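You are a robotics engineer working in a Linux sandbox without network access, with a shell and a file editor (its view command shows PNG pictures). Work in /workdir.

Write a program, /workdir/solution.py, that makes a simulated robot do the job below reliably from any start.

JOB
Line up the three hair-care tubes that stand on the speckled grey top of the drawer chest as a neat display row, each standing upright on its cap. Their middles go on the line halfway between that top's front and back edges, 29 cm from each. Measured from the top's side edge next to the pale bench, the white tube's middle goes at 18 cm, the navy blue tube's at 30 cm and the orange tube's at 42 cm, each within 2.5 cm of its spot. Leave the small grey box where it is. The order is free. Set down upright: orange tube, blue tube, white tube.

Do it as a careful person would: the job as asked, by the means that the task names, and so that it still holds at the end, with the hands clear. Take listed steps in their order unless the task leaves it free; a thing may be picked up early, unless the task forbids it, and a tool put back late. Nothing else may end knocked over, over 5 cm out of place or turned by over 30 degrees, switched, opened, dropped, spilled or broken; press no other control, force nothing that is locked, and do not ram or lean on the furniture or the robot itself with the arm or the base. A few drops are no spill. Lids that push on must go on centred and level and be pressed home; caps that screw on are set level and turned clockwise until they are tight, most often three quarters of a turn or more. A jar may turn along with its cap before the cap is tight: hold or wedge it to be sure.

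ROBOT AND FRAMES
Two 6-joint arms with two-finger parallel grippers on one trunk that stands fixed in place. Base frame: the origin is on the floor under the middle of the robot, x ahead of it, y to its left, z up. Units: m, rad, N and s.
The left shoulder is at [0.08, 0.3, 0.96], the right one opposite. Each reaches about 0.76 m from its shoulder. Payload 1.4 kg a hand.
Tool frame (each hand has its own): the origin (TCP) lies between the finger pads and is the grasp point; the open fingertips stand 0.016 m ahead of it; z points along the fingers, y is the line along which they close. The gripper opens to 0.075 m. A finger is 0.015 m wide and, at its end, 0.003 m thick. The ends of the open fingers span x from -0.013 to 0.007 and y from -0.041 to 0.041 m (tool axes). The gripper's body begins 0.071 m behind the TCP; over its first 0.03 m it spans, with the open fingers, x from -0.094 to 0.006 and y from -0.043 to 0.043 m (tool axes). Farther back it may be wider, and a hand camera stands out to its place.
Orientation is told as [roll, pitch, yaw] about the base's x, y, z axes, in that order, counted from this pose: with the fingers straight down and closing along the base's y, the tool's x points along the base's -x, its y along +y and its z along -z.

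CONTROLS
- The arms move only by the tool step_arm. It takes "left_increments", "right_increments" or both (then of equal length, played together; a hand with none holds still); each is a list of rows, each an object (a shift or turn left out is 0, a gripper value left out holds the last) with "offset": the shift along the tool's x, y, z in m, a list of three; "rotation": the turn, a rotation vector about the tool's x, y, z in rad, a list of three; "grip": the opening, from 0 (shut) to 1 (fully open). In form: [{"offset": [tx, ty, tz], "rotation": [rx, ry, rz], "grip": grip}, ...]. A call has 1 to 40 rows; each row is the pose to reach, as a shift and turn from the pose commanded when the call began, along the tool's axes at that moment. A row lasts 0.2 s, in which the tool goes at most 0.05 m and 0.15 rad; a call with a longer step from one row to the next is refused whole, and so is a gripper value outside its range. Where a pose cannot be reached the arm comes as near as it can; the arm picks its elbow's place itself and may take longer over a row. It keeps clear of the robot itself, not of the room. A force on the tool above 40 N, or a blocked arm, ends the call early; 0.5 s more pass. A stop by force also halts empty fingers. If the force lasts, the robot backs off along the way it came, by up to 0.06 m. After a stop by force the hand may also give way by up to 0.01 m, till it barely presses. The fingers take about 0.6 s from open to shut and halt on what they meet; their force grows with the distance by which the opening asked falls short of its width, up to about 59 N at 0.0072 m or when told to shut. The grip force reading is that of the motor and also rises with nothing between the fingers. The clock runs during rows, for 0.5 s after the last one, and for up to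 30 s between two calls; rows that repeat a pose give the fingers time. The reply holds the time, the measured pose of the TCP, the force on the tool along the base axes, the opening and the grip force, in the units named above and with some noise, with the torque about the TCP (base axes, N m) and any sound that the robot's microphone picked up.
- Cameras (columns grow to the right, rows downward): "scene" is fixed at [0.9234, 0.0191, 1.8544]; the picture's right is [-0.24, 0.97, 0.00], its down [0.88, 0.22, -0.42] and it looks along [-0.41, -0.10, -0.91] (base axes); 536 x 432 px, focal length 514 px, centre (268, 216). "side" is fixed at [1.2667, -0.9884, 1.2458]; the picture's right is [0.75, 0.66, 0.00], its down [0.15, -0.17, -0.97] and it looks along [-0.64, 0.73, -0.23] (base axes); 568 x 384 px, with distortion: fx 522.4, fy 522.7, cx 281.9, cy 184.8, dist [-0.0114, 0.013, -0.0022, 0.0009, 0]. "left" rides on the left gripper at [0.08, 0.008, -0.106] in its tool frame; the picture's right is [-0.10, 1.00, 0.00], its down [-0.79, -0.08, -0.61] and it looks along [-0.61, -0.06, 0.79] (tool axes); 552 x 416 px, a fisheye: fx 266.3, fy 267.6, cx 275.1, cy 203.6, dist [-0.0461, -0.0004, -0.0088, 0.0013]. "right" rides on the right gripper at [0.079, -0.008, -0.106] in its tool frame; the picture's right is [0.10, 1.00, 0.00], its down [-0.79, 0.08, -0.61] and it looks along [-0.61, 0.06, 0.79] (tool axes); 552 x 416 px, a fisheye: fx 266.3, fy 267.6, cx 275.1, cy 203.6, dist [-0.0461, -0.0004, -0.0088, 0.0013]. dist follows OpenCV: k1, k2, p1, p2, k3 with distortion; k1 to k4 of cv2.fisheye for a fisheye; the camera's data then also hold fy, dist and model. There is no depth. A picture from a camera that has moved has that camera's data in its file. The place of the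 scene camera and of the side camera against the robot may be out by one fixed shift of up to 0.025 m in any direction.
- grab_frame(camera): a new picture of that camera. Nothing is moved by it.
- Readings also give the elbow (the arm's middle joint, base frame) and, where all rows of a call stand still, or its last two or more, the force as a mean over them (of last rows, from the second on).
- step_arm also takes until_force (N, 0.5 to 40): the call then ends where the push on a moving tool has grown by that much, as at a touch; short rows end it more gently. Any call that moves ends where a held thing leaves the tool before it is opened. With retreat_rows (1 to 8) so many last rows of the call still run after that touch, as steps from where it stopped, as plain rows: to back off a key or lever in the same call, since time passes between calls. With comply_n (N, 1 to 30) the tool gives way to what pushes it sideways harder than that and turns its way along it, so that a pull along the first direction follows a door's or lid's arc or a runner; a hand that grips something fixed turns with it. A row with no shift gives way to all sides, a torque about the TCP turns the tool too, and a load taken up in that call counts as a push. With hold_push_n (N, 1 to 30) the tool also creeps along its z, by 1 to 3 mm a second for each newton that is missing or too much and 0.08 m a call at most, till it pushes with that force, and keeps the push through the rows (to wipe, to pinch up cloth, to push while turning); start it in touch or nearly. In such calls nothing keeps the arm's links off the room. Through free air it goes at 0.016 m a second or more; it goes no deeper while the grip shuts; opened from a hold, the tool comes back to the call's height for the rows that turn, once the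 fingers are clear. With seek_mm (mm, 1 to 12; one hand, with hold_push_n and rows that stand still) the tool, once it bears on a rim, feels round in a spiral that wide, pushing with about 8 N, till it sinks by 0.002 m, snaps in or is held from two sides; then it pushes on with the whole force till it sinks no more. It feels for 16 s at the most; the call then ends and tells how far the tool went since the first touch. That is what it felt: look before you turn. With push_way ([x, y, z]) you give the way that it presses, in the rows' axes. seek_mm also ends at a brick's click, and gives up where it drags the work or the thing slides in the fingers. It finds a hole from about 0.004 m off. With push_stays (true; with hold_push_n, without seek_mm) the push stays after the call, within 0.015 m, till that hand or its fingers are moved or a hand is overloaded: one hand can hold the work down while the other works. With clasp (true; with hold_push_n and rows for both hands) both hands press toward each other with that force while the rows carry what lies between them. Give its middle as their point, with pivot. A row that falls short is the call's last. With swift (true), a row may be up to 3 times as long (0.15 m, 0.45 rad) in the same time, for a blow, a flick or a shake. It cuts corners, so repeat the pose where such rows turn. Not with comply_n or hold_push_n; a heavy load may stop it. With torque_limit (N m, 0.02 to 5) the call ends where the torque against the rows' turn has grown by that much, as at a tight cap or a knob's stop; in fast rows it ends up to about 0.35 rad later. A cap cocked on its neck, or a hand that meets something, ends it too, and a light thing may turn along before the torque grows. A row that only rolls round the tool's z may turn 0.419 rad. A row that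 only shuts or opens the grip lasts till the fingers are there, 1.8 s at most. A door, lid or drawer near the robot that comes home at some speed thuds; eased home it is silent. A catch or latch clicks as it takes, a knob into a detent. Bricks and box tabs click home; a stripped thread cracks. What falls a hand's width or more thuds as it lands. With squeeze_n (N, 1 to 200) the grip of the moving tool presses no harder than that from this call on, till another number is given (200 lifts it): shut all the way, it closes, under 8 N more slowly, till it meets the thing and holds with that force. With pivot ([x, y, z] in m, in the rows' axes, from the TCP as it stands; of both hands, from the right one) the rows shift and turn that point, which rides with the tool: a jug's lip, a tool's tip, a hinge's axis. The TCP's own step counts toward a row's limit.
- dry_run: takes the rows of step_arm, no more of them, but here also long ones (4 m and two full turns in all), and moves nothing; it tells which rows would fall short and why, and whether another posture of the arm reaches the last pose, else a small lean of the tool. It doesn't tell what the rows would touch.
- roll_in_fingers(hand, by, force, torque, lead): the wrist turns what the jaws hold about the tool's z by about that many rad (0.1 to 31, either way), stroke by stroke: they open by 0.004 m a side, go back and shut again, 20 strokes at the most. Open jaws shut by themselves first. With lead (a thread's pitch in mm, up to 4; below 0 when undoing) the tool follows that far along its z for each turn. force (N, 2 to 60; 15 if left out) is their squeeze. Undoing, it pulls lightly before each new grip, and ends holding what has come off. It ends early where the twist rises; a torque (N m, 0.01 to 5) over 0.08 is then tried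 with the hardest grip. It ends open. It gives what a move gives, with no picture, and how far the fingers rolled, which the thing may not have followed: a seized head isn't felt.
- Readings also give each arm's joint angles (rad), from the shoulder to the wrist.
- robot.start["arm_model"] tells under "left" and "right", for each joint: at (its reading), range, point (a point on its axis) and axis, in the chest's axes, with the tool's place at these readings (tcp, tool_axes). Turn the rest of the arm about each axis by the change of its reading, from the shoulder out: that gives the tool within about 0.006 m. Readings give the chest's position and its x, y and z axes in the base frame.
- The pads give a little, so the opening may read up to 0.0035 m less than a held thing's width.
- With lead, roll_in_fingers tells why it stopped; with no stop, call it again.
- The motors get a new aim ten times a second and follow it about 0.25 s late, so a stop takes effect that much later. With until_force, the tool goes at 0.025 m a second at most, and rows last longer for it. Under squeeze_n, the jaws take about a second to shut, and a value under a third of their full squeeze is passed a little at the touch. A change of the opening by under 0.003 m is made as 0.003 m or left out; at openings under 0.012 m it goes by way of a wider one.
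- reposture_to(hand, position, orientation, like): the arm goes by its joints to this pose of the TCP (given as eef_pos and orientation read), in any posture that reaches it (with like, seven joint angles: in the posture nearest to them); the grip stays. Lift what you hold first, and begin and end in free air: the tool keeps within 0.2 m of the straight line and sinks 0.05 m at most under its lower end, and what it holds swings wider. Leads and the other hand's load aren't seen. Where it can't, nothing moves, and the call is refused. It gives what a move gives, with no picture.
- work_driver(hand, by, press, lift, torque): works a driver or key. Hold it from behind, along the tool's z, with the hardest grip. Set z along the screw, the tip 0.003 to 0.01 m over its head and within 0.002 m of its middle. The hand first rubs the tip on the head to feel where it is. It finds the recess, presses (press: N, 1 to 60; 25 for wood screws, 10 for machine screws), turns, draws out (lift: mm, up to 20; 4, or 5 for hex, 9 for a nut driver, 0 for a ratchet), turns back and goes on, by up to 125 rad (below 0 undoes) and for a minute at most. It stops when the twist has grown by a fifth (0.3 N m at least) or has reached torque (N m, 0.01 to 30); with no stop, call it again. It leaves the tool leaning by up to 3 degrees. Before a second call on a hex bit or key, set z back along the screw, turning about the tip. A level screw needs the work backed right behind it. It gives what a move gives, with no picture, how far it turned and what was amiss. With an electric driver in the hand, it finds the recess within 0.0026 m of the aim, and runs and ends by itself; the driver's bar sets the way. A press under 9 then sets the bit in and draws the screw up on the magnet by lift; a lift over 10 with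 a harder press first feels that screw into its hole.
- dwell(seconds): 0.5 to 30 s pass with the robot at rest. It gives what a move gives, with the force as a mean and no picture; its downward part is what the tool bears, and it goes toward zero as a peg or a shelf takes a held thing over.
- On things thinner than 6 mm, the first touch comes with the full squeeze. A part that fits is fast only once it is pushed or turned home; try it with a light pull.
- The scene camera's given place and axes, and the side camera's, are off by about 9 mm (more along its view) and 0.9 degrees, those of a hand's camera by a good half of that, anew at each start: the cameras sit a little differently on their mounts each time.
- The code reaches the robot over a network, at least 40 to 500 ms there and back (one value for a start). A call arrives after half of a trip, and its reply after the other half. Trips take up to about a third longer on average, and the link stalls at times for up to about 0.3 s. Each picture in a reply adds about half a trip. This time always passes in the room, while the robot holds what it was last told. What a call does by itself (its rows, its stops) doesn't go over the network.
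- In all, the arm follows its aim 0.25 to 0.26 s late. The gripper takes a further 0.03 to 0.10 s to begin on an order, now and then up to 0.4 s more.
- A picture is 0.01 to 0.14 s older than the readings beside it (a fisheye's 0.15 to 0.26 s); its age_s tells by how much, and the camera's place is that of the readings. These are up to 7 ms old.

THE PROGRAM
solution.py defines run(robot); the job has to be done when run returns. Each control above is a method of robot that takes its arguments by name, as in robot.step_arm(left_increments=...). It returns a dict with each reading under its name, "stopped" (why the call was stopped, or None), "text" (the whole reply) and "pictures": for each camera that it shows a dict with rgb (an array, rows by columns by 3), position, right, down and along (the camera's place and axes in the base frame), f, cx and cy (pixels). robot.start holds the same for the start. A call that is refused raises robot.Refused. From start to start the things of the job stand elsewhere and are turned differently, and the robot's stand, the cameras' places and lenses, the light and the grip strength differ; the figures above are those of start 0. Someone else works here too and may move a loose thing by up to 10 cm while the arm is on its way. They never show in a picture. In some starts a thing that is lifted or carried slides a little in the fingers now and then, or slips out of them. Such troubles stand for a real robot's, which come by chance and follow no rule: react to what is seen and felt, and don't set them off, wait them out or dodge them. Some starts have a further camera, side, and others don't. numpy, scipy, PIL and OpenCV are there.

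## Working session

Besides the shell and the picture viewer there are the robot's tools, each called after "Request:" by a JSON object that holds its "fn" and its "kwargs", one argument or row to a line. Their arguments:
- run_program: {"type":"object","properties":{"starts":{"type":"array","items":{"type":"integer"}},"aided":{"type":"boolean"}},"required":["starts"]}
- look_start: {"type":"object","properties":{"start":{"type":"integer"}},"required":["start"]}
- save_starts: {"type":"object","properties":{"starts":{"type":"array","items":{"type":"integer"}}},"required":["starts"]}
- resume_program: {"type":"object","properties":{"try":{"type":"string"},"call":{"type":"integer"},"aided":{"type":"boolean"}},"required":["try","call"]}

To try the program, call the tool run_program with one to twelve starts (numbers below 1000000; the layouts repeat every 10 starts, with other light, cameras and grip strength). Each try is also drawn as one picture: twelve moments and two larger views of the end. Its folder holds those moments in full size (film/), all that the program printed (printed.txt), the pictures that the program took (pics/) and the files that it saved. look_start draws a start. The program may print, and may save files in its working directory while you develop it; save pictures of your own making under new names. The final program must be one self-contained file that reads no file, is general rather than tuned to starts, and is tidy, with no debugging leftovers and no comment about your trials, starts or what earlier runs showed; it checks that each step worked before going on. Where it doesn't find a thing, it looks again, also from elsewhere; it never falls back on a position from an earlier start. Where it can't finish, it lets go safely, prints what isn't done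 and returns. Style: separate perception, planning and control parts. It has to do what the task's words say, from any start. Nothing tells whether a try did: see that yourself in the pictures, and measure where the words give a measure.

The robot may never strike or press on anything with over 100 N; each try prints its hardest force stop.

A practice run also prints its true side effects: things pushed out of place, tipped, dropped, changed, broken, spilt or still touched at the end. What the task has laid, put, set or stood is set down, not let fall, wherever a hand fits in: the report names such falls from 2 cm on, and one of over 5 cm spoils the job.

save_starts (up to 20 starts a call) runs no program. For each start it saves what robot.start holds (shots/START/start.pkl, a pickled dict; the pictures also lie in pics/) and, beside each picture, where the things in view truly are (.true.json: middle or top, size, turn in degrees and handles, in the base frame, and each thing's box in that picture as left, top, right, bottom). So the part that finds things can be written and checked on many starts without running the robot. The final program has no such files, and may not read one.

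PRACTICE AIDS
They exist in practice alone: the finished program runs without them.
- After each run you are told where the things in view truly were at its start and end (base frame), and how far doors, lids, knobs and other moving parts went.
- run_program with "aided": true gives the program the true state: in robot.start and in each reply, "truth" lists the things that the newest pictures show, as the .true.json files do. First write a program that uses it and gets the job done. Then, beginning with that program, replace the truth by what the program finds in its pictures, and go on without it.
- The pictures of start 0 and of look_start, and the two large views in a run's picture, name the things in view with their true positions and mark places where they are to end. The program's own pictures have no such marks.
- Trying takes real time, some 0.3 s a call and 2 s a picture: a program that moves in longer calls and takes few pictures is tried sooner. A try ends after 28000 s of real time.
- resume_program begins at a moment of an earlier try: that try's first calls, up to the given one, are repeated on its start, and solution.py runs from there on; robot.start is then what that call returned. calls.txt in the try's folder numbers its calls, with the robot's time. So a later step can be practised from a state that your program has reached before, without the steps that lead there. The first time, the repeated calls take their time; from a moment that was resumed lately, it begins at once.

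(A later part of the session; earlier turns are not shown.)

Request:
{"fn": "run_program", "kwargs": {
  "starts": [1,2,3,4,5,6,7,8,9],
  "aided": true
}}

```text
start 1: the program ran to its end; ended at 110 s after 94 calls; force stops 0; side effects: none; picture: runs/007_start1/film.png
truly, at the start (base frame, m): orange conditioner tube middle [0.5, -0.094, 0.969], turned 110.0 degrees; supply chest worktop top [0.62, -0.03, 0.87], turned 90.0 degrees; navy hair mask tube middle [0.52, 0.036, 0.974], turned 60.0 degrees; white scalp cream tube middle [0.51, -0.234, 0.959], turned 130.0 degrees; scalp cream flip lid middle [0.51, -0.234, 0.873], turned to -0.0 degrees (shut 0.0, open 150.0); conditioner flip lid middle [0.5, -0.094, 0.873], turned to -0.0 degrees (shut 0.0, open 150.0); hair mask flip lid middle [0.52, 0.036, 0.873], turned to -0.0 degrees (shut 0.0, open 150.0)
truly, at the end (base frame, m): orange conditioner tube middle [0.62, -0.147, 0.969], turned 78.0 degrees; supply chest worktop top [0.62, -0.03, 0.87], turned 90.0 degrees; navy hair mask tube middle [0.622, -0.031, 0.974], turned 60.0 degrees; white scalp cream tube middle [0.617, 0.088, 0.959], turned 146.0 degrees; conditioner flip lid middle [0.62, -0.147, 0.873], turned to -0.0 degrees (shut 0.0, open 150.0)
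truly, parts that move: scalp cream flip lid turns from 0 (shut) to 150 (open) degrees: -0 at the start, -0 to -0 on the way, -0 at the end; conditioner flip lid turns from 0 (shut) to 150 (open) degrees: -0 at the start, -0 to -0 on the way, -0 at the end; hair mask flip lid turns from 0 (shut) to 150 (open) degrees: -0 at the start, -0 to -0 on the way, -0 at the end
ved  scene
 66   75.4 sight<take<_run_code         left
 67   77.7 glide<take<_run_code         l [ 0.48  -0.204  0.965] [  0 -71 -47] w75.0 f0
 68   77.7 sight<take<_run_code         left
 69   78.8 glide<take<_run_code         l [ 0.48  -0.204  0.963] [  0 -70 -47] w75.0 f0
 70   79.7 glide<settle<take            l [ 0.481 -0.203  0.962] [ -1 -70 -48] w75.0 f0
 71   81.2 glide<take<_run_code         l [ 0.51  -0.234  0.961] [ -1 -70 -48] w75.0 f0
 72   84.1 shut<take<_run_code          l [ 0.51  -0.234  0.961] [  0 -70 -48] w37.0 f21 | white [508, -235, 0, 0]
 73   84.1 sight<carry<_run_code        left
 74   85.8 glide<carry<_run_code        l [ 0.51  -0.235  0.974] [  0 -70 -48] w37.0 f21 | white [508, -235, 11, 1]
 75   85.8 sight<carry<_run_code        left
 76   85.8 survey<survey<carry          scene
 77   87.9 glide<carry<_run_code        l [ 0.505 -0.183  0.964] [  0 -69 -45] w37.0 f21 | white [502, -182, 1, 1]
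 78   89.4 glide<carry<_run_code        l [ 0.5   -0.128  0.974] [  0 -69 -42] w37.0 f21 | white [498, -128, 12, 1]
 79   90.8 glide<carry<_run_code        l [ 0.5   -0.074  0.977] [ -1 -70 -39] w37.0 f21 | white [497, -75, 16, 0]
 80   92.3 glide<carry<_run_code        l [ 0.495 -0.021  0.98 ] [ -1 -70 -36] w37.0 f21 | white [493, -22, 20, 1]
 81   93.8 glide<carry<_run_code        l [0.535 0.018 0.987] [ -1 -72 -34] w37.0 f21 | white [535, 16, 29, 2]
 82   95.3 glide<carry<_run_code        l [0.576 0.052 0.98 ] [ -1 -71 -33] w37.0 f22 | white [575, 52, 21, 1]
 83   96.8 glide<carry<_run_code        l [0.619 0.089 0.979] [  0 -71 -32] w37.0 f21 | white [618, 87, 21, 2]
 84   96.8 sight<carry<_run_code        left | white [618, 87, 21, 1]
 85   96.8 survey<survey<carry          scene
 86   98.9 glide<carry<_run_code        l [0.621 0.088 0.965] [ -1 -70 -31] w37.0 f21 | white [620, 87, 7, 1]
 87  100.3 glide<carry<_run_code        l [0.619 0.089 0.957] [ -1 -69 -31] w37.0 f21 | white [617, 88, 0, 1]
 88  100.3 sight<carry<_run_code        left
 89  102.5 open<carry<_run_code         l [0.62  0.089 0.958] [ -1 -70 -31] w75.0 f0 | white [617, 88, 0, 0]
 90  104.6 glide<withdraw<_run_code     l [0.528 0.147 0.947] [ -2 -68 -30] w75.0 f0
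 91  106.9 glide<rise<withdraw          l [0.524 0.149 1.177] [  0 -70 -32] w75.0 f0
 92  106.9 survey<survey<_run_code      scene
 93  109.4 glide<rest<_run_code         l [0.332 0.301 1.179] [  0 -71  -1] w75.0 f0
 94  109.4 survey<survey<_run_code      scene
{'orange': 0.003, 'navy': 0.002, 'white': 0.004}

start 2: the program ran to its end; ended at 144 s after 126 calls; force stops 0; side effects: none; picture: runs/007_start2/film.png
truly, at the start (base frame, m): orange conditioner tube middle [0.55, 0.134, 0.969], turned 110.0 degrees; supply chest worktop top [0.67, 0.02, 0.87], turned 90.0 degrees; navy hair mask tube middle [0.57, 0.264, 0.974], turned 60.0 degrees; white scalp cream tube middle [0.56, -0.006, 0.959], turned 130.0 degrees; hair mask flip lid middle [0.57, 0.264, 0.873], turned to -0.0 degrees (shut 0.0, open 150.0); conditioner flip lid middle [0.55, 0.134, 0.873], turned to -0.0 degrees (shut 0.0, open 150.0); scalp cream flip lid middle [0.56, -0.006, 0.873], turned to -0.0 degrees (shut 0.0, open 150.0)
truly, at the end (base frame, m): orange conditioner tube middle [0.672, -0.096, 0.969], turned 92.0 degrees; supply chest worktop top [0.67, 0.02, 0.87], turned 90.0 degrees; navy hair mask tube middle [0.669, 0.019, 0.974], turned 58.0 degrees; white scalp cream tube middle [0.674, 0.138, 0.959], turned 163.0 degrees
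truly, parts that move: hair mask flip lid turns from 0 (shut) to 150 (open) degrees: -0 at the start, -0 to -0 on the way, -0 at the end; conditioner flip lid turns from 0 (shut) to 150 (open) degrees: -0 at the start, -0 to -0 on the way, -0 at the end; scalp cream flip lid turns from 0 (shut) to 150 (open) degrees: -0 at the start, -0 to -0 on the way, -0 at the end; top supply chest drawer slides from 0 (shut) to 445 (open) mm: 0 at the start, 0 to 0 on the way, 0 at the end; second supply chest drawer slides from 0 (shut) to 445 (open) mm: 0 at the start, 0 to 0 on the way, 0 at the end
_code         r [ 0.333 -0.3    1.179] [  0 -71   0] w74.9 f0
 96  110.7 glide<take<_run_code         l [0.457 0.278 1.172] [ -1 -70  -7] w74.9 f0
 97  110.7 survey<survey<check_unmoved  scene
 98  113.3 glide<take<_run_code         l [0.461 0.279 0.964] [ -1 -70  -7] w74.9 f0
 99  113.3 survey<survey<check_unmoved  scene
100  113.3 sight<take<_run_code         left
101  115.3 glide<take<_run_code         l [0.528 0.271 0.963] [  0 -71  -8] w74.9 f0
102  115.3 sight<take<_run_code         left
103  116.3 glide<take<_run_code         l [0.527 0.271 0.961] [  0 -70  -8] w74.9 f0
104  117.8 glide<take<_run_code         l [0.569 0.265 0.96 ] [  1 -70  -9] w74.9 f0
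105  119.8 shut<take<_run_code          l [0.569 0.265 0.96 ] [  1 -70  -9] w51.5 f24 | navy [570, 263, 0, 2]
106  119.8 sight<carry<_run_code        left
107  121.5 glide<carry<_run_code        l [0.567 0.266 0.964] [  0 -68  -8] w51.5 f23 | navy [563, 263, 3, 3]
108  122.3 glide<settle<carry           l [0.568 0.266 0.972] [  0 -69  -8] w51.5 f23 | navy [566, 262, 11, 2]
109  122.3 sight<carry<_run_code        left
110  122.3 survey<survey<carry          scene
111  124.1 glide<carry<_run_code        l [0.561 0.204 0.974] [  2 -69 -10] w51.5 f23 | navy [560, 204, 12, 2]
112  125.5 glide<carry<_run_code        l [0.551 0.143 0.984] [  1 -71 -10] w51.5 f23 | navy [554, 144, 22, 2]
113  126.9 glide<carry<_run_code        l [0.544 0.082 0.981] [  1 -71 -10] w51.5 f23 | navy [547, 85, 19, 1]
114  128.5 glide<carry<_run_code        l [0.607 0.05  0.977] [  2 -71 -10] w51.5 f23 | navy [607, 51, 15, 0]
115  130.2 glide<carry<_run_code        l [0.668 0.018 0.974] [  2 -70 -10] w51.5 f23 | navy [669, 18, 12, 0]
116  130.2 sight<carry<_run_code        left
117  130.2 survey<survey<carry          scene
118  131.8 glide<carry<_run_code        l [0.669 0.018 0.963] [  2 -70 -10] w51.5 f23 | navy [669, 19, 0, 0]
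119  133.3 glide<carry<_run_code        l [0.668 0.018 0.961] [  1 -70 -10] w51.5 f23
120  133.3 sight<carry<_run_code        left
121  136.5 open<carry<_run_code         l [0.668 0.016 0.962] [  1 -70 -10] w74.9 f0
122  138.5 glide<withdraw<_run_code     l [0.562 0.036 0.948] [  3 -69 -11] w74.9 f0
123  140.8 glide<rise<withdraw          l [0.546 0.045 1.18 ] [  1 -71  -9] w74.9 f0
124  140.8 survey<survey<_run_code      scene
125  143.4 glide<rest<_run_code         l [0.332 0.299 1.178] [  0 -71  -1] w74.9 f0
126  143.4 survey<survey<_run_code      scene
{'orange': 0.004, 'navy': 0.001, 'white': 0.004}

start 3: the program ran to its end; ended at 127 s after 95 calls; force stops 0; side effects: none; picture: runs/007_start3/film.png
truly, at the start (base frame, m): orange conditioner tube middle [0.431, -0.03, 0.969], turned 110.0 degrees; supply chest worktop top [0.62, -0.03, 0.87], turned 90.0 degrees; navy hair mask tube middle [0.451, 0.1, 0.974], turned 60.0 degrees; white scalp cream tube middle [0.441, -0.17, 0.959], turned 130.0 degrees; scalp cream flip lid middle [0.441, -0.17, 0.873], turned to -0.0 degrees (shut 0.0, open 150.0); hair mask flip lid middle [0.451, 0.1, 0.873], turned to -0.0 degrees (shut 0.0, open 150.0); conditioner flip lid middle [0.431, -0.03, 0.873], turned to -0.0 degrees (shut 0.0, open 150.0)
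truly, at the end (base frame, m): orange conditioner tube middle [0.624, -0.145, 0.969], turned 156.0 degrees; supply chest worktop top [0.62, -0.03, 0.87], turned 90.0 degrees; navy hair mask tube middle [0.625, -0.025, 0.974], turned 68.0 degrees; white scalp cream tube middle [0.629, 0.083, 0.959], turned 138.0 degrees
truly, parts that move: scalp cream flip lid turns from 0 (shut) to 150 (open) degrees: -0 at the start, -0 to -0 on the way, -0 at the end; hair mask flip lid turns from 0 (shut) to 150 (open) degrees: -0 at the start, -0 to -0 on the way, -0 at the end; conditioner flip lid turns from 0 (shut) to 150 (open) degrees: -0 at the start, -0 to -0 on the way, -0 at the end; top supply chest drawer slides from 0 (shut) to 445 (open) mm: 0 at the start, 0 to 0 on the way, 0 at the end; second supply chest drawer slides from 0 (shut) to 445 (open) mm: 0 at the start, 0 to 0 on the way, 0 at the end
    l [ 0.368 -0.09   0.966] [ -2 -70 -46] w74.8 f0
 67   92.0 survey<survey<check_unmoved  scene
 68   92.0 sight<take<_run_code         left
 69   94.5 glide<take<_run_code         l [ 0.413 -0.138  0.964] [ -2 -71 -46] w74.8 f0
 70   94.5 sight<take<_run_code         left
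 71   95.8 glide<take<_run_code         l [ 0.412 -0.139  0.961] [ -1 -70 -47] w74.8 f0
 72   97.4 glide<take<_run_code         l [ 0.44  -0.171  0.964] [ -2 -71 -46] w74.8 f0 | white [441, -170, 0, 2]
 73  100.3 shut<take<_run_code          l [ 0.44  -0.171  0.964] [ -2 -70 -47] w40.3 f21 | white [452, -168, 0, 0]
 74  100.3 sight<carry<_run_code        left
 75  102.2 glide<carry<_run_code        l [ 0.441 -0.171  0.97 ] [ -1 -69 -47] w40.3 f21 | white [451, -166, 4, 2]
 76  103.2 glide<settle<carry           l [ 0.44  -0.172  0.976] [ -1 -70 -47] w40.3 f21 | white [453, -166, 10, 1]
 77  103.2 sight<carry<_run_code        left
 78  103.2 survey<survey<carry          scene
 79  105.5 glide<carry<_run_code        l [ 0.466 -0.123  0.98 ] [ -3 -70 -45] w40.3 f21 | white [476, -120, 15, 1]
 80  107.0 glide<carry<_run_code        l [ 0.492 -0.073  0.98 ] [ -3 -70 -44] w40.3 f21 | white [500, -72, 16, 2]
 81  108.6 glide<carry<_run_code        l [ 0.52  -0.023  0.984] [ -2 -71 -43] w40.3 f21 | white [529, -24, 22, 2]
 82  110.1 glide<carry<_run_code        l [0.543 0.027 0.982] [ -3 -71 -42] w40.3 f21 | white [552, 23, 21, 3]
 83  111.5 glide<carry<_run_code        l [0.578 0.055 0.986] [ -1 -72 -38] w40.3 f21 | white [588, 51, 27, 3]
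 84  113.0 glide<carry<_run_code        l [0.617 0.085 0.981] [ -1 -71 -32] w40.3 f22 | white [627, 82, 21, 2]
 85  113.0 sight<carry<_run_code        left
 86  113.0 survey<survey<carry          scene
 87  115.1 glide<carry<_run_code        l [0.621 0.084 0.968] [ -1 -71 -31] w40.3 f21 | white [631, 82, 9, 1]
 88  116.5 glide<carry<_run_code        l [0.619 0.084 0.959] [ -2 -70 -30] w40.3 f20 | white [628, 83, 0, 2]
 89  116.5 sight<carry<_run_code        left
 90  119.4 open<carry<_run_code         l [0.619 0.085 0.959] [ -2 -70 -30] w75.0 f0 | white [629, 83, 0, 0]
 91  121.5 glide<withdraw<_run_code     l [0.528 0.142 0.952] [ -3 -69 -29] w75.0 f0
 92  123.9 glide<rise<withdraw          l [0.526 0.146 1.178] [ -2 -71 -30] w75.0 f0
 93  123.9 survey<survey<_run_code      scene
 94  126.4 glide<rest<_run_code         l [0.332 0.3   1.177] [  1 -70  -2] w75.0 f0
 95  126.4 survey<survey<_run_code      scene
{'orange': 0.006, 'navy': 0.007, 'white': 0.011}

start 4: the program ran to its end; ended at 96 s after 91 calls; force stops 0; side effects: none; picture: runs/007_start4/film.png
truly, at the start (base frame, m): orange conditioner tube middle [0.5, -0.038, 0.969], turned 110.0 degrees; supply chest worktop top [0.62, 0.02, 0.87], turned 90.0 degrees; navy hair mask tube middle [0.52, 0.092, 0.974], turned 60.0 degrees; white scalp cream tube middle [0.51, -0.178, 0.959], turned 130.0 degrees; scalp cream flip lid middle [0.51, -0.178, 0.873], turned to -0.0 degrees (shut 0.0, open 150.0); hair mask flip lid middle [0.52, 0.092, 0.873], turned to -0.0 degrees (shut 0.0, open 150.0); conditioner flip lid middle [0.5, -0.038, 0.873], turned to -0.0 degrees (shut 0.0, open 150.0)
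truly, at the end (base frame, m): orange conditioner tube middle [0.617, -0.097, 0.969], turned 98.0 degrees; supply chest worktop top [0.62, 0.02, 0.87], turned 90.0 degrees; navy hair mask tube middle [0.623, 0.021, 0.974], turned 52.0 degrees; white scalp cream tube middle [0.62, 0.137, 0.959], turned 130.0 degrees; scalp cream flip lid middle [0.62, 0.137, 0.873], turned to -0.0 degrees (shut 0.0, open 150.0)
truly, parts that move: scalp cream flip lid turns from 0 (shut) to 150 (open) degrees: -0 at the start, -0 to -0 on the way, -0 at the end; hair mask flip lid turns from 0 (shut) to 150 (open) degrees: -0 at the start, -0 to -0 on the way, -0 at the end; conditioner flip lid turns from 0 (shut) to 150 (open) degrees: -0 at the start, -0 to -0 on the way, -0 at the end; top supply chest drawer slides from 0 (shut) to 445 (open) mm: 0 at the start, 0 to 0 on the way, 0 at the end; second supply chest drawer slides from 0 (shut) to 445 (open) mm: 0 at the start, 0 to 0 on the way, 0 at the end
 glide<take<_run_code         l [ 0.425 -0.107  0.966] [  0 -70 -40] w74.9 f0
 63   66.9 survey<survey<check_unmoved  scene
 64   66.9 sight<take<_run_code         left
 65   68.7 glide<take<_run_code         l [ 0.476 -0.151  0.965] [ -1 -71 -39] w74.9 f0
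 66   68.7 sight<take<_run_code         left
 67   69.6 glide<take<_run_code         l [ 0.476 -0.151  0.962] [ -1 -70 -39] w74.9 f0
 68   71.1 glide<take<_run_code         l [ 0.508 -0.179  0.963] [ -1 -70 -39] w74.9 f0
 69   73.7 shut<take<_run_code          l [ 0.508 -0.179  0.963] [ -1 -70 -40] w41.4 f22 | white [511, -172, 0, 0]
 70   73.7 sight<carry<_run_code        left
 71   75.2 glide<carry<_run_code        l [ 0.509 -0.179  0.972] [  0 -69 -40] w41.4 f22 | white [511, -171, 7, 1]
 72   75.9 glide<settle<carry           l [ 0.509 -0.18   0.974] [  0 -70 -40] w41.4 f22 | white [512, -171, 9, 1]
 73   75.9 sight<carry<_run_code        left
 74   75.9 survey<survey<carry          scene
 75   77.8 glide<carry<_run_code        l [ 0.504 -0.113  0.976] [ -1 -70 -37] w41.4 f22 | white [505, -106, 12, 1]
 76   79.3 glide<carry<_run_code        l [ 0.5   -0.042  0.98 ] [ -1 -70 -34] w41.4 f22 | white [500, -36, 16, 1]
 77   80.9 glide<carry<_run_code        l [0.495 0.027 0.982] [ -1 -71 -31] w41.4 f22 | white [495, 31, 20, 1]
 78   82.3 glide<carry<_run_code        l [0.533 0.066 0.985] [ -1 -71 -28] w41.4 f22 | white [534, 69, 24, 1]
 79   83.7 glide<carry<_run_code        l [0.577 0.101 0.982] [ -1 -71 -25] w41.4 f22 | white [577, 102, 21, 2]
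 80   85.0 glide<carry<_run_code        l [0.619 0.138 0.979] [ -1 -71 -23] w41.4 f21 | white [619, 139, 17, 1]
 81   85.0 sight<carry<_run_code        left
 82   85.0 survey<survey<carry          scene
 83   86.5 glide<carry<_run_code        l [0.622 0.137 0.966] [ -1 -71 -23] w41.4 f22 | white [621, 138, 4, 1]
 84   87.6 glide<carry<_run_code        l [0.621 0.136 0.961] [ -1 -70 -23] w41.4 f22 | white [620, 138, 0, 2]
 85   87.6 sight<carry<_run_code        left
 86   89.5 open<carry<_run_code         l [0.621 0.137 0.961] [ -1 -70 -23] w74.9 f0 | white [620, 137, 0, 0]
 87   91.5 glide<withdraw<_run_code     l [0.521 0.183 0.952] [ -2 -69 -22] w74.9 f0
 88   93.7 glide<rise<withdraw          l [0.519 0.184 1.177] [ -1 -71 -23] w74.9 f0
 89   93.7 survey<survey<_run_code      scene
 90   95.6 glide<rest<_run_code         l [0.332 0.299 1.181] [  0 -71  -1] w74.9 f0
 91   95.6 survey<survey<_run_code      scene
{'orange': 0.004, 'navy': 0.003, 'white': 0.003}

start 5: the program ran to its end; ended at 122 s after 92 calls; force stops 0; side effects: none; picture: runs/007_start5/film.png
truly, at the start (base frame, m): orange conditioner tube middle [0.432, 0.02, 0.969], turned 110.0 degrees; supply chest worktop top [0.62, 0.02, 0.87], turned 90.0 degrees; navy hair mask tube middle [0.452, 0.15, 0.974], turned 60.0 degrees; white scalp cream tube middle [0.442, -0.12, 0.959], turned 130.0 degrees; hair mask flip lid middle [0.452, 0.15, 0.873], turned to -0.0 degrees (shut 0.0, open 150.0); scalp cream flip lid middle [0.442, -0.12, 0.873], turned to -0.0 degrees (shut 0.0, open 150.0); conditioner flip lid middle [0.432, 0.02, 0.873], turned to -0.0 degrees (shut 0.0, open 150.0)
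truly, at the end (base frame, m): orange conditioner tube middle [0.621, -0.105, 0.969], turned 87.0 degrees; supply chest worktop top [0.62, 0.02, 0.87], turned 90.0 degrees; navy hair mask tube middle [0.625, 0.019, 0.974], turned 67.0 degrees; white scalp cream tube middle [0.618, 0.139, 0.959], turned 146.0 degrees
truly, parts that move: hair mask flip lid turns from 0 (shut) to 150 (open) degrees: -0 at the start, -0 to -0 on the way, -0 at the end; scalp cream flip lid turns from 0 (shut) to 150 (open) degrees: -0 at the start, -0 to -0 on the way, -0 at the end; conditioner flip lid turns from 0 (shut) to 150 (open) degrees: -0 at the start, -0 to -0 on the way, -0 at the end; top supply chest drawer slides from 0 (shut) to 445 (open) mm: 0 at the start, 0 to 0 on the way, 0 at the end; second supply chest drawer slides from 0 (shut) to 445 (open) mm: 0 at the start, 0 to 0 on the way, 0 at the end
oved  scene
 64   84.7 sight<take<_run_code         left
 65   87.4 glide<take<_run_code         l [ 0.408 -0.092  0.964] [ -1 -71 -39] w75.0 f0
 66   87.4 sight<take<_run_code         left
 67   88.8 glide<take<_run_code         l [ 0.407 -0.092  0.962] [ -1 -70 -40] w75.0 f0
 68   90.4 glide<take<_run_code         l [ 0.442 -0.121  0.961] [ -1 -70 -40] w75.0 f0
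 69   93.4 shut<take<_run_code          l [ 0.443 -0.12   0.961] [  0 -70 -40] w36.4 f26 | white [440, -123, 0, 0]
 70   93.4 sight<carry<_run_code        left
 71   95.4 glide<carry<_run_code        l [ 0.442 -0.12   0.968] [  0 -69 -40] w36.4 f26 | white [438, -120, 6, 1]
 72   96.4 glide<settle<carry           l [ 0.444 -0.121  0.974] [ -1 -70 -40] w36.4 f25 | white [440, -122, 12, 1]
 73   96.4 sight<carry<_run_code        left
 74   96.4 survey<survey<carry          scene
 75   98.9 glide<carry<_run_code        l [ 0.469 -0.074  0.982] [  0 -70 -36] w36.4 f26 | white [466, -76, 21, 0]
 76  100.5 glide<carry<_run_code        l [ 0.494 -0.022  0.978] [ -1 -70 -32] w36.4 f25 | white [491, -24, 18, 0]
 77  102.1 glide<carry<_run_code        l [0.519 0.032 0.973] [ -1 -70 -28] w36.4 f26 | white [515, 30, 14, 0]
 78  103.7 glide<carry<_run_code        l [0.545 0.082 0.975] [  0 -70 -24] w36.4 f25 | white [542, 80, 17, 0]
 79  105.2 glide<carry<_run_code        l [0.582 0.11  0.986] [ -1 -71 -23] w36.4 f26 | white [581, 108, 29, 2]
 80  106.8 glide<carry<_run_code        l [0.619 0.14  0.982] [ -1 -70 -23] w36.4 f26 | white [617, 139, 25, 1]
 81  106.8 sight<carry<_run_code        left
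 82  106.8 survey<survey<carry          scene
 83  108.7 glide<settle<carry           l [0.62  0.14  0.974] [ -1 -69 -24] w36.4 f26 | white [617, 139, 16, 0]
 84  110.1 glide<carry<_run_code        l [0.624 0.139 0.961] [  0 -70 -24] w36.3 f26 | white [621, 138, 4, 0]
 85  111.5 glide<carry<_run_code        l [0.621 0.139 0.956] [ -1 -69 -24] w36.3 f25 | white [619, 139, 0, 0]
 86  111.5 sight<carry<_run_code        left
 87  113.9 open<carry<_run_code         l [0.622 0.14  0.956] [ -1 -69 -24] w75.0 f0 | white [618, 139, 0, 0]
 88  116.1 glide<withdraw<_run_code     l [0.524 0.185 0.952] [ -1 -69 -23] w75.0 f0
 89  118.5 glide<rise<withdraw          l [0.518 0.186 1.176] [  0 -70 -24] w75.0 f0
 90  118.5 survey<survey<_run_code      scene
 91  121.0 glide<rest<_run_code         l [0.331 0.298 1.18 ] [  0 -71  -1] w75.0 f0
 92  121.0 survey<survey<_run_code      scene
{'orange': 0.005, 'navy': 0.005, 'white': 0.002}

start 6: the program ran to its end; ended at 127 s after 98 calls; force stops 0; side effects: none; picture: runs/007_start6/film.png
truly, at the start (base frame, m): orange conditioner tube middle [0.455, -0.03, 0.969], turned 110.0 degrees; supply chest worktop top [0.67, -0.03, 0.87], turned 90.0 degrees; navy hair mask tube middle [0.475, 0.1, 0.974], turned 60.0 degrees; white scalp cream tube middle [0.465, -0.17, 0.959], turned 130.0 degrees; scalp cream flip lid middle [0.465, -0.17, 0.873], turned to -0.0 degrees (shut 0.0, open 150.0); hair mask flip lid middle [0.475, 0.1, 0.873], turned to -0.0 degrees (shut 0.0, open 150.0); conditioner flip lid middle [0.455, -0.03, 0.873], turned to -0.0 degrees (shut 0.0, open 150.0)
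truly, at the end (base frame, m): orange conditioner tube middle [0.667, -0.145, 0.969], turned 143.0 degrees; supply chest worktop top [0.67, -0.03, 0.87], turned 90.0 degrees; navy hair mask tube middle [0.669, -0.026, 0.974], turned 37.0 degrees; white scalp cream tube middle [0.681, 0.086, 0.959], turned 139.0 degrees
truly, parts that move: scalp cream flip lid turns from 0 (shut) to 150 (open) degrees: -0 at the start, -0 to -0 on the way, -0 at the end; hair mask flip lid turns from 0 (shut) to 150 (open) degrees: -0 at the start, -0 to -0 on the way, -0 at the end; conditioner flip lid turns from 0 (shut) to 150 (open) degrees: -0 at the start, -0 to -0 on the way, -0 at the end; top supply chest drawer slides from 0 (shut) to 445 (open) mm: 0 at the start, 0 to 0 on the way, 0 at the end; second supply chest drawer slides from 0 (shut) to 445 (open) mm: 0 at the start, 0 to 0 on the way, 0 at the end
4  0.964] [ -1 -71 -38] w74.9 f0
 71   95.1 sight<take<_run_code         left
 72   96.3 glide<take<_run_code         l [ 0.431 -0.144  0.962] [ -1 -70 -39] w74.9 f0
 73   97.2 glide<settle<take            l [ 0.432 -0.143  0.961] [  0 -70 -40] w74.9 f0
 74   98.6 glide<take<_run_code         l [ 0.464 -0.169  0.962] [  0 -70 -40] w74.9 f0 | white [465, -170, 0, 2]
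 75  101.3 shut<take<_run_code          l [ 0.464 -0.169  0.962] [  0 -70 -40] w41.3 f24 | white [475, -165, 0, 1]
 76  101.3 sight<carry<_run_code        left
 77  103.0 glide<carry<_run_code        l [ 0.464 -0.17   0.971] [  1 -68 -41] w41.3 f24 | white [473, -164, 6, 2]
 78  103.9 glide<settle<carry           l [ 0.466 -0.171  0.974] [  1 -69 -41] w41.3 f24 | white [475, -166, 9, 2]
 79  103.9 sight<carry<_run_code        left
 80  103.9 survey<survey<carry          scene
 81  106.1 glide<carry<_run_code        l [ 0.497 -0.122  0.975] [  0 -69 -37] w41.3 f24 | white [507, -117, 11, 1]
 82  107.6 glide<carry<_run_code        l [ 0.53  -0.072  0.976] [  0 -70 -33] w41.3 f24 | white [539, -69, 12, 1]
 83  109.1 glide<carry<_run_code        l [ 0.562 -0.023  0.977] [  0 -70 -30] w41.3 f24 | white [570, -21, 14, 1]
 84  110.6 glide<carry<_run_code        l [0.592 0.029 0.978] [  0 -70 -26] w41.3 f24 | white [600, 29, 15, 2]
 85  112.1 glide<carry<_run_code        l [0.632 0.057 0.99 ] [  0 -71 -25] w41.3 f24 | white [641, 55, 28, 2]
 86  113.5 glide<carry<_run_code        l [0.67  0.087 0.981] [ -1 -71 -23] w41.3 f24 | white [678, 84, 19, 2]
 87  113.5 sight<carry<_run_code        left
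 88  113.5 survey<survey<carry          scene
 89  114.9 glide<settle<carry           l [0.671 0.088 0.976] [ -1 -69 -23] w41.3 f24 | white [677, 86, 14, 2]
 90  116.2 glide<carry<_run_code        l [0.674 0.087 0.966] [ -1 -70 -23] w41.3 f24 | white [680, 86, 4, 2]
 91  117.5 glide<carry<_run_code        l [0.673 0.087 0.961] [  1 -70 -25] w41.3 f24 | white [680, 86, 0, 2]
 92  117.5 sight<carry<_run_code        left
 93  119.6 open<carry<_run_code         l [0.672 0.088 0.96 ] [  1 -69 -25] w74.9 f0 | white [681, 86, 0, 0]
 94  121.7 glide<withdraw<_run_code     l [0.571 0.132 0.948] [  0 -68 -24] w74.9 f0
 95  124.0 glide<rise<withdraw          l [0.566 0.133 1.179] [  1 -71 -25] w74.9 f0
 96  124.0 survey<survey<_run_code      scene
 97  126.5 glide<rest<_run_code         l [0.332 0.3   1.18 ] [  0 -71   0] w74.9 f0
 98  126.5 survey<survey<_run_code      scene
{'orange': 0.006, 'navy': 0.004, 'white': 0.012}

start 7: the program ran to its end; ended at 153 s after 121 calls; force stops 0; side effects: none; picture: runs/007_start7/film.png
truly, at the start (base frame, m): orange conditioner tube middle [0.5, 0.13, 0.969], turned 110.0 degrees; supply chest worktop top [0.62, 0.02, 0.87], turned 90.0 degrees; navy hair mask tube middle [0.52, 0.26, 0.974], turned 60.0 degrees; white scalp cream tube middle [0.51, -0.01, 0.959], turned 130.0 degrees; hair mask flip lid middle [0.52, 0.26, 0.873], turned to -0.0 degrees (shut 0.0, open 150.0); conditioner flip lid middle [0.5, 0.13, 0.873], turned to -0.0 degrees (shut 0.0, open 150.0); scalp cream flip lid middle [0.51, -0.01, 0.873], turned to -0.0 degrees (shut 0.0, open 150.0)
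truly, at the end (base frame, m): orange conditioner tube middle [0.624, -0.103, 0.969], turned 78.0 degrees; supply chest worktop top [0.62, 0.02, 0.87], turned 90.0 degrees; navy hair mask tube middle [0.621, 0.016, 0.974], turned 57.0 degrees; white scalp cream tube middle [0.622, 0.138, 0.959], turned 162.0 degrees
truly, parts that move: hair mask flip lid turns from 0 (shut) to 150 (open) degrees: -0 at the start, -0 to -0 on the way, -0 at the end; conditioner flip lid turns from 0 (shut) to 150 (open) degrees: -0 at the start, -0 to -0 on the way, -0 at the end; scalp cream flip lid turns from 0 (shut) to 150 (open) degrees: -0 at the start, -0 to -0 on the way, -0 at the end; top supply chest drawer slides from 0 (shut) to 445 (open) mm: 0 at the start, 0 to 0 on the way, 0 at the end; second supply chest drawer slides from 0 (shut) to 445 (open) mm: 0 at the start, 0 to 0 on the way, 0 at the end
_code         l [0.33  0.3   1.181] [ -1 -71   1] w75.0 f0
 92  119.4 glide<take<_run_code         r [ 0.345 -0.2    1.171] [  0 -69  16] w75.0 f0
 93  119.4 survey<survey<check_unmoved  scene
 94  122.3 glide<take<_run_code         r [ 0.346 -0.198  0.962] [  0 -70  16] w75.0 f0
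 95  122.3 survey<survey<check_unmoved  scene
 96  122.3 sight<take<_run_code         right
 97  124.8 glide<take<_run_code         r [ 0.406 -0.18   0.955] [  1 -69  15] w75.0 f0
 98  124.8 sight<take<_run_code         right
 99  126.0 glide<take<_run_code         r [ 0.407 -0.18   0.956] [  1 -69  15] w75.0 f0
100  127.0 glide<settle<take            r [ 0.407 -0.18   0.961] [  0 -70  16] w75.0 f0
101  128.5 glide<take<_run_code         r [ 0.447 -0.166  0.962] [  0 -70  16] w75.0 f0
102  130.8 shut<take<_run_code          r [ 0.448 -0.167  0.964] [  0 -70  17] w50.7 f27 | orange [450, -167, 0, 1]
103  130.8 sight<carry<_run_code        right
104  132.7 glide<carry<_run_code        r [ 0.448 -0.165  0.983] [ -1 -70  17] w50.7 f27 | orange [450, -167, 17, 1]
105  132.7 sight<carry<_run_code        right
106  132.7 survey<survey<carry          scene
107  134.9 glide<carry<_run_code        r [ 0.489 -0.15   0.987] [  0 -70  18] w50.7 f27 | orange [490, -149, 22, 1]
108  136.3 glide<carry<_run_code        r [ 0.531 -0.133  0.98 ] [  1 -70  19] w50.7 f27 | orange [532, -132, 16, 0]
109  137.6 glide<carry<_run_code        r [ 0.577 -0.117  0.981] [ -1 -71  19] w50.7 f27 | orange [580, -120, 16, 1]
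110  139.0 glide<carry<_run_code        r [ 0.62  -0.101  0.98 ] [ -1 -71  17] w50.7 f27 | orange [623, -104, 15, 1]
111  139.0 sight<carry<_run_code        right
112  139.0 survey<survey<carry          scene
113  141.0 glide<carry<_run_code        r [ 0.621 -0.1    0.966] [ -1 -71  17] w50.7 f27 | orange [624, -103, 1, 1]
114  142.3 glide<carry<_run_code        r [ 0.621 -0.1    0.965] [ -1 -71  17] w50.7 f27 | orange [624, -103, 0, 1]
115  142.3 sight<carry<_run_code        right
116  145.2 open<carry<_run_code         r [ 0.621 -0.101  0.965] [ -1 -71  17] w74.5 f0 | orange [624, -103, 0, 0]
117  147.4 glide<withdraw<_run_code     r [ 0.517 -0.13   0.96 ] [ -1 -71  17] w74.5 f0
118  149.5 glide<rise<withdraw          r [ 0.514 -0.132  1.177] [ -1 -71  17] w74.5 f0
119  149.5 survey<survey<_run_code      scene
120  152.1 glide<rest<_run_code         r [ 0.332 -0.299  1.179] [  0 -71  -1] w74.5 f0
121  152.1 survey<survey<_run_code      scene
{'orange': 0.005, 'navy': 0.004, 'white': 0.003}

start 8: the program ran to its end; ended at 109 s after 96 calls; force stops 0; side effects: none; picture: runs/007_start8/film.png
truly, at the start (base frame, m): orange conditioner tube middle [0.5, -0.087, 0.969], turned 110.0 degrees; supply chest worktop top [0.62, 0.02, 0.87], turned 90.0 degrees; navy hair mask tube middle [0.52, 0.043, 0.974], turned 60.0 degrees; white scalp cream tube middle [0.51, -0.227, 0.959], turned 130.0 degrees; scalp cream flip lid middle [0.51, -0.227, 0.873], turned to -0.0 degrees (shut 0.0, open 150.0); hair mask flip lid middle [0.52, 0.043, 0.873], turned to -0.0 degrees (shut 0.0, open 150.0); conditioner flip lid middle [0.5, -0.087, 0.873], turned to -0.0 degrees (shut 0.0, open 150.0); top supply chest drawer middle [0.686, 0.02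, 0.744], slid to 0.0 (shut 0.0, open 0.445)
truly, at the end (base frame, m): orange conditioner tube middle [0.622, -0.097, 0.969], turned 103.0 degrees; supply chest worktop top [0.62, 0.02, 0.87], turned 90.0 degrees; navy hair mask tube middle [0.618, 0.016, 0.974], turned 59.0 degrees; white scalp cream tube middle [0.616, 0.138, 0.959], turned 155.0 degrees; scalp cream flip lid middle [0.616, 0.138, 0.873], turned to -0.0 degrees (shut 0.0, open 150.0)
truly, parts that move: scalp cream flip lid turns from 0 (shut) to 150 (open) degrees: -0 at the start, -0 to -0 on the way, -0 at the end; hair mask flip lid turns from 0 (shut) to 150 (open) degrees: -0 at the start, -0 to -0 on the way, -0 at the end; conditioner flip lid turns from 0 (shut) to 150 (open) degrees: -0 at the start, -0 to -0 on the way, -0 at the end; top supply chest drawer slides from 0 (shut) to 445 (open) mm: 0 at the start, 0 to 0 on the way, 0 at the end; second supply chest drawer slides from 0 (shut) to 445 (open) mm: 0 at the start, 0 to 0 on the way, 0 at the end
       left
 69   77.2 glide<take<_run_code         l [ 0.479 -0.196  0.942] [  1 -69 -49] w74.5 f0
 70   78.2 glide<settle<take            l [ 0.481 -0.196  0.947] [  1 -69 -49] w74.5 f0
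 71   79.3 glide<settle<take            l [ 0.482 -0.196  0.96 ] [  0 -70 -48] w74.5 f0
 72   80.7 glide<take<_run_code         l [ 0.508 -0.229  0.976] [  0 -71 -48] w74.5 f0
 73   84.0 shut<take<_run_code          l [ 0.511 -0.227  0.978] [  0 -72 -48] w27.9 f22 | white [504, -234, 0, 2]
 74   84.0 sight<carry<_run_code        left
 75   85.6 glide<carry<_run_code        l [ 0.512 -0.228  0.991] [ -1 -71 -47] w27.9 f21 | white [503, -235, 12, 2]
 76   85.6 sight<carry<_run_code        left
 77   85.6 survey<survey<carry          scene
 78   87.9 glide<carry<_run_code        l [ 0.508 -0.166  0.99 ] [  0 -71 -47] w27.9 f21 | white [500, -172, 12, 2]
 79   89.5 glide<carry<_run_code        l [ 0.504 -0.101  0.994] [  0 -71 -47] w27.9 f22 | white [498, -106, 16, 2]
 80   91.2 glide<carry<_run_code        l [ 0.499 -0.035  0.996] [ -1 -72 -46] w26.9 f23 | white [494, -41, 16, 2]
 81   92.8 glide<carry<_run_code        l [0.495 0.028 0.997] [ -1 -72 -46] w26.9 f22 | white [491, 23, 18, 2]
 82   94.3 glide<carry<_run_code        l [0.531 0.066 0.998] [  0 -72 -40] w26.9 f23 | white [528, 63, 20, 2]
 83   95.8 glide<carry<_run_code        l [0.575 0.103 0.996] [  1 -72 -33] w26.9 f22 | white [572, 100, 18, 2]
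 84   97.3 glide<carry<_run_code        l [0.616 0.139 0.995] [  1 -72 -26] w26.9 f22 | white [613, 137, 17, 2]
 85   97.3 sight<carry<_run_code        left
 86   97.3 survey<survey<carry          scene
 87   98.6 glide<settle<carry           l [0.618 0.142 0.99 ] [  0 -71 -23] w26.9 f22 | white [613, 139, 12, 1]
 88   99.9 glide<carry<_run_code        l [0.621 0.141 0.98 ] [  0 -72 -24] w26.9 f22 | white [617, 138, 2, 2]
 89  101.1 glide<carry<_run_code        l [0.62  0.142 0.977] [ -1 -72 -23] w26.9 f22 | white [616, 138, 0, 1]
 90  101.1 sight<carry<_run_code        left
 91  102.8 open<carry<_run_code         l [0.62  0.143 0.977] [  0 -72 -23] w74.8 f0 | white [616, 138, 0, 0]
 92  104.8 glide<withdraw<_run_code     l [0.52  0.187 0.973] [ -2 -71 -22] w74.8 f0
 93  106.7 glide<rise<withdraw          l [0.517 0.186 1.151] [  0 -72 -23] w74.8 f0
 94  106.7 survey<survey<_run_code      scene
 95  109.0 glide<rest<_run_code         l [0.33  0.299 1.156] [  0 -71   0] w74.8 f0
 96  109.0 survey<survey<_run_code      scene
{'orange': 0.004, 'navy': 0.004, 'white': 0.004}

start 9: the program ran to its end; ended at 128 s after 93 calls; force stops 0; side effects: none; picture: runs/007_start9/film.png
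truly, at the start (base frame, m): orange conditioner tube middle [0.55, 0.012, 0.969], turned 110.0 degrees; supply chest worktop top [0.67, 0.07, 0.87], turned 90.0 degrees; navy hair mask tube middle [0.57, 0.142, 0.974], turned 60.0 degrees; white scalp cream tube middle [0.56, -0.128, 0.959], turned 130.0 degrees; scalp cream flip lid middle [0.56, -0.128, 0.873], turned to -0.0 degrees (shut 0.0, open 150.0); hair mask flip lid middle [0.57, 0.142, 0.873], turned to -0.0 degrees (shut 0.0, open 150.0); conditioner flip lid middle [0.55, 0.012, 0.873], turned to -0.0 degrees (shut 0.0, open 150.0)
truly, at the end (base frame, m): orange conditioner tube middle [0.671, -0.054, 0.969], turned 96.0 degrees; supply chest worktop top [0.67, 0.07, 0.87], turned 90.0 degrees; navy hair mask tube middle [0.673, 0.071, 0.974], turned 59.0 degrees; white scalp cream tube middle [0.669, 0.186, 0.959], turned 147.0 degrees
truly, parts that move: scalp cream flip lid turns from 0 (shut) to 150 (open) degrees: -0 at the start, -0 to -0 on the way, -0 at the end; hair mask flip lid turns from 0 (shut) to 150 (open) degrees: -0 at the start, -0 to -0 on the way, -0 at the end; conditioner flip lid turns from 0 (shut) to 150 (open) degrees: -0 at the start, -0 to -0 on the way, -0 at the end; top supply chest drawer slides from 0 (shut) to 445 (open) mm: 0 at the start, 0 to 0 on the way, 0 at the end; second supply chest drawer slides from 0 (shut) to 445 (open) mm: 0 at the start, 0 to 0 on the way, 0 at the end
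       l [ 0.522 -0.106  0.966] [ -1 -70 -30] w74.9 f0
 66   88.6 sight<take<_run_code         left
 67   90.2 glide<take<_run_code         l [ 0.522 -0.106  0.964] [ -1 -70 -31] w74.9 f0
 68   91.3 glide<settle<take            l [ 0.523 -0.105  0.961] [  0 -70 -32] w74.9 f0
 69   92.9 glide<take<_run_code         l [ 0.559 -0.128  0.959] [  0 -70 -32] w74.9 f0
 70   95.8 shut<take<_run_code          l [ 0.56  -0.128  0.959] [  0 -70 -32] w39.5 f20 | white [559, -130, 0, 0]
 71   95.8 sight<carry<_run_code        left
 72   98.1 glide<carry<_run_code        l [ 0.56  -0.128  0.968] [  0 -69 -33] w39.5 f21 | white [558, -129, 7, 1]
 73   99.1 glide<settle<carry           l [ 0.56  -0.129  0.969] [  0 -69 -33] w39.5 f21 | white [559, -129, 8, 1]
 74  100.1 glide<settle<carry           l [ 0.561 -0.129  0.971] [  0 -70 -32] w39.5 f21 | white [559, -130, 9, 1]
 75  100.1 sight<carry<_run_code        left
 76  100.1 survey<survey<carry          scene
 77  103.0 glide<carry<_run_code        l [ 0.558 -0.066  0.975] [  0 -70 -29] w39.5 f21 | white [557, -67, 14, 0]
 78  104.8 glide<carry<_run_code        l [ 0.552 -0.     0.976] [  0 -70 -25] w39.5 f21 | white [551, -2, 16, 0]
 79  106.7 glide<carry<_run_code        l [0.549 0.066 0.976] [ -1 -70 -22] w39.5 f20 | white [548, 64, 16, 0]
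 80  108.5 glide<carry<_run_code        l [0.545 0.13  0.977] [ -1 -70 -18] w39.5 f20 | white [545, 128, 18, 1]
 81  110.4 glide<carry<_run_code        l [0.603 0.16  0.982] [  0 -72 -17] w39.5 f20 | white [605, 157, 23, 2]
 82  112.2 glide<carry<_run_code        l [0.668 0.19  0.977] [ -1 -71 -15] w39.3 f26 | white [669, 186, 18, 1]
 83  112.2 sight<carry<_run_code        left
 84  112.2 survey<survey<carry          scene
 85  114.7 glide<carry<_run_code        l [0.67  0.189 0.964] [  0 -71 -15] w39.3 f27 | white [671, 186, 5, 1]
 86  116.4 glide<carry<_run_code        l [0.669 0.19  0.958] [ -1 -70 -15] w39.3 f26 | white [669, 186, 0, 1]
 87  116.4 sight<carry<_run_code        left
 88  119.5 open<carry<_run_code         l [0.669 0.189 0.958] [ -1 -70 -16] w74.9 f0 | white [669, 186, 0, 0]
 89  121.7 glide<withdraw<_run_code     l [0.566 0.219 0.945] [ -1 -69 -14] w74.9 f0
 90  124.2 glide<rise<withdraw          l [0.562 0.221 1.18 ] [  0 -71 -16] w74.9 f0
 91  124.2 survey<survey<_run_code      scene
 92  127.0 glide<rest<_run_code         l [0.331 0.299 1.182] [  0 -71   0] w74.9 f0
 93  127.0 survey<survey<_run_code      scene
{'orange': 0.004, 'navy': 0.003, 'white': 0.004}
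```

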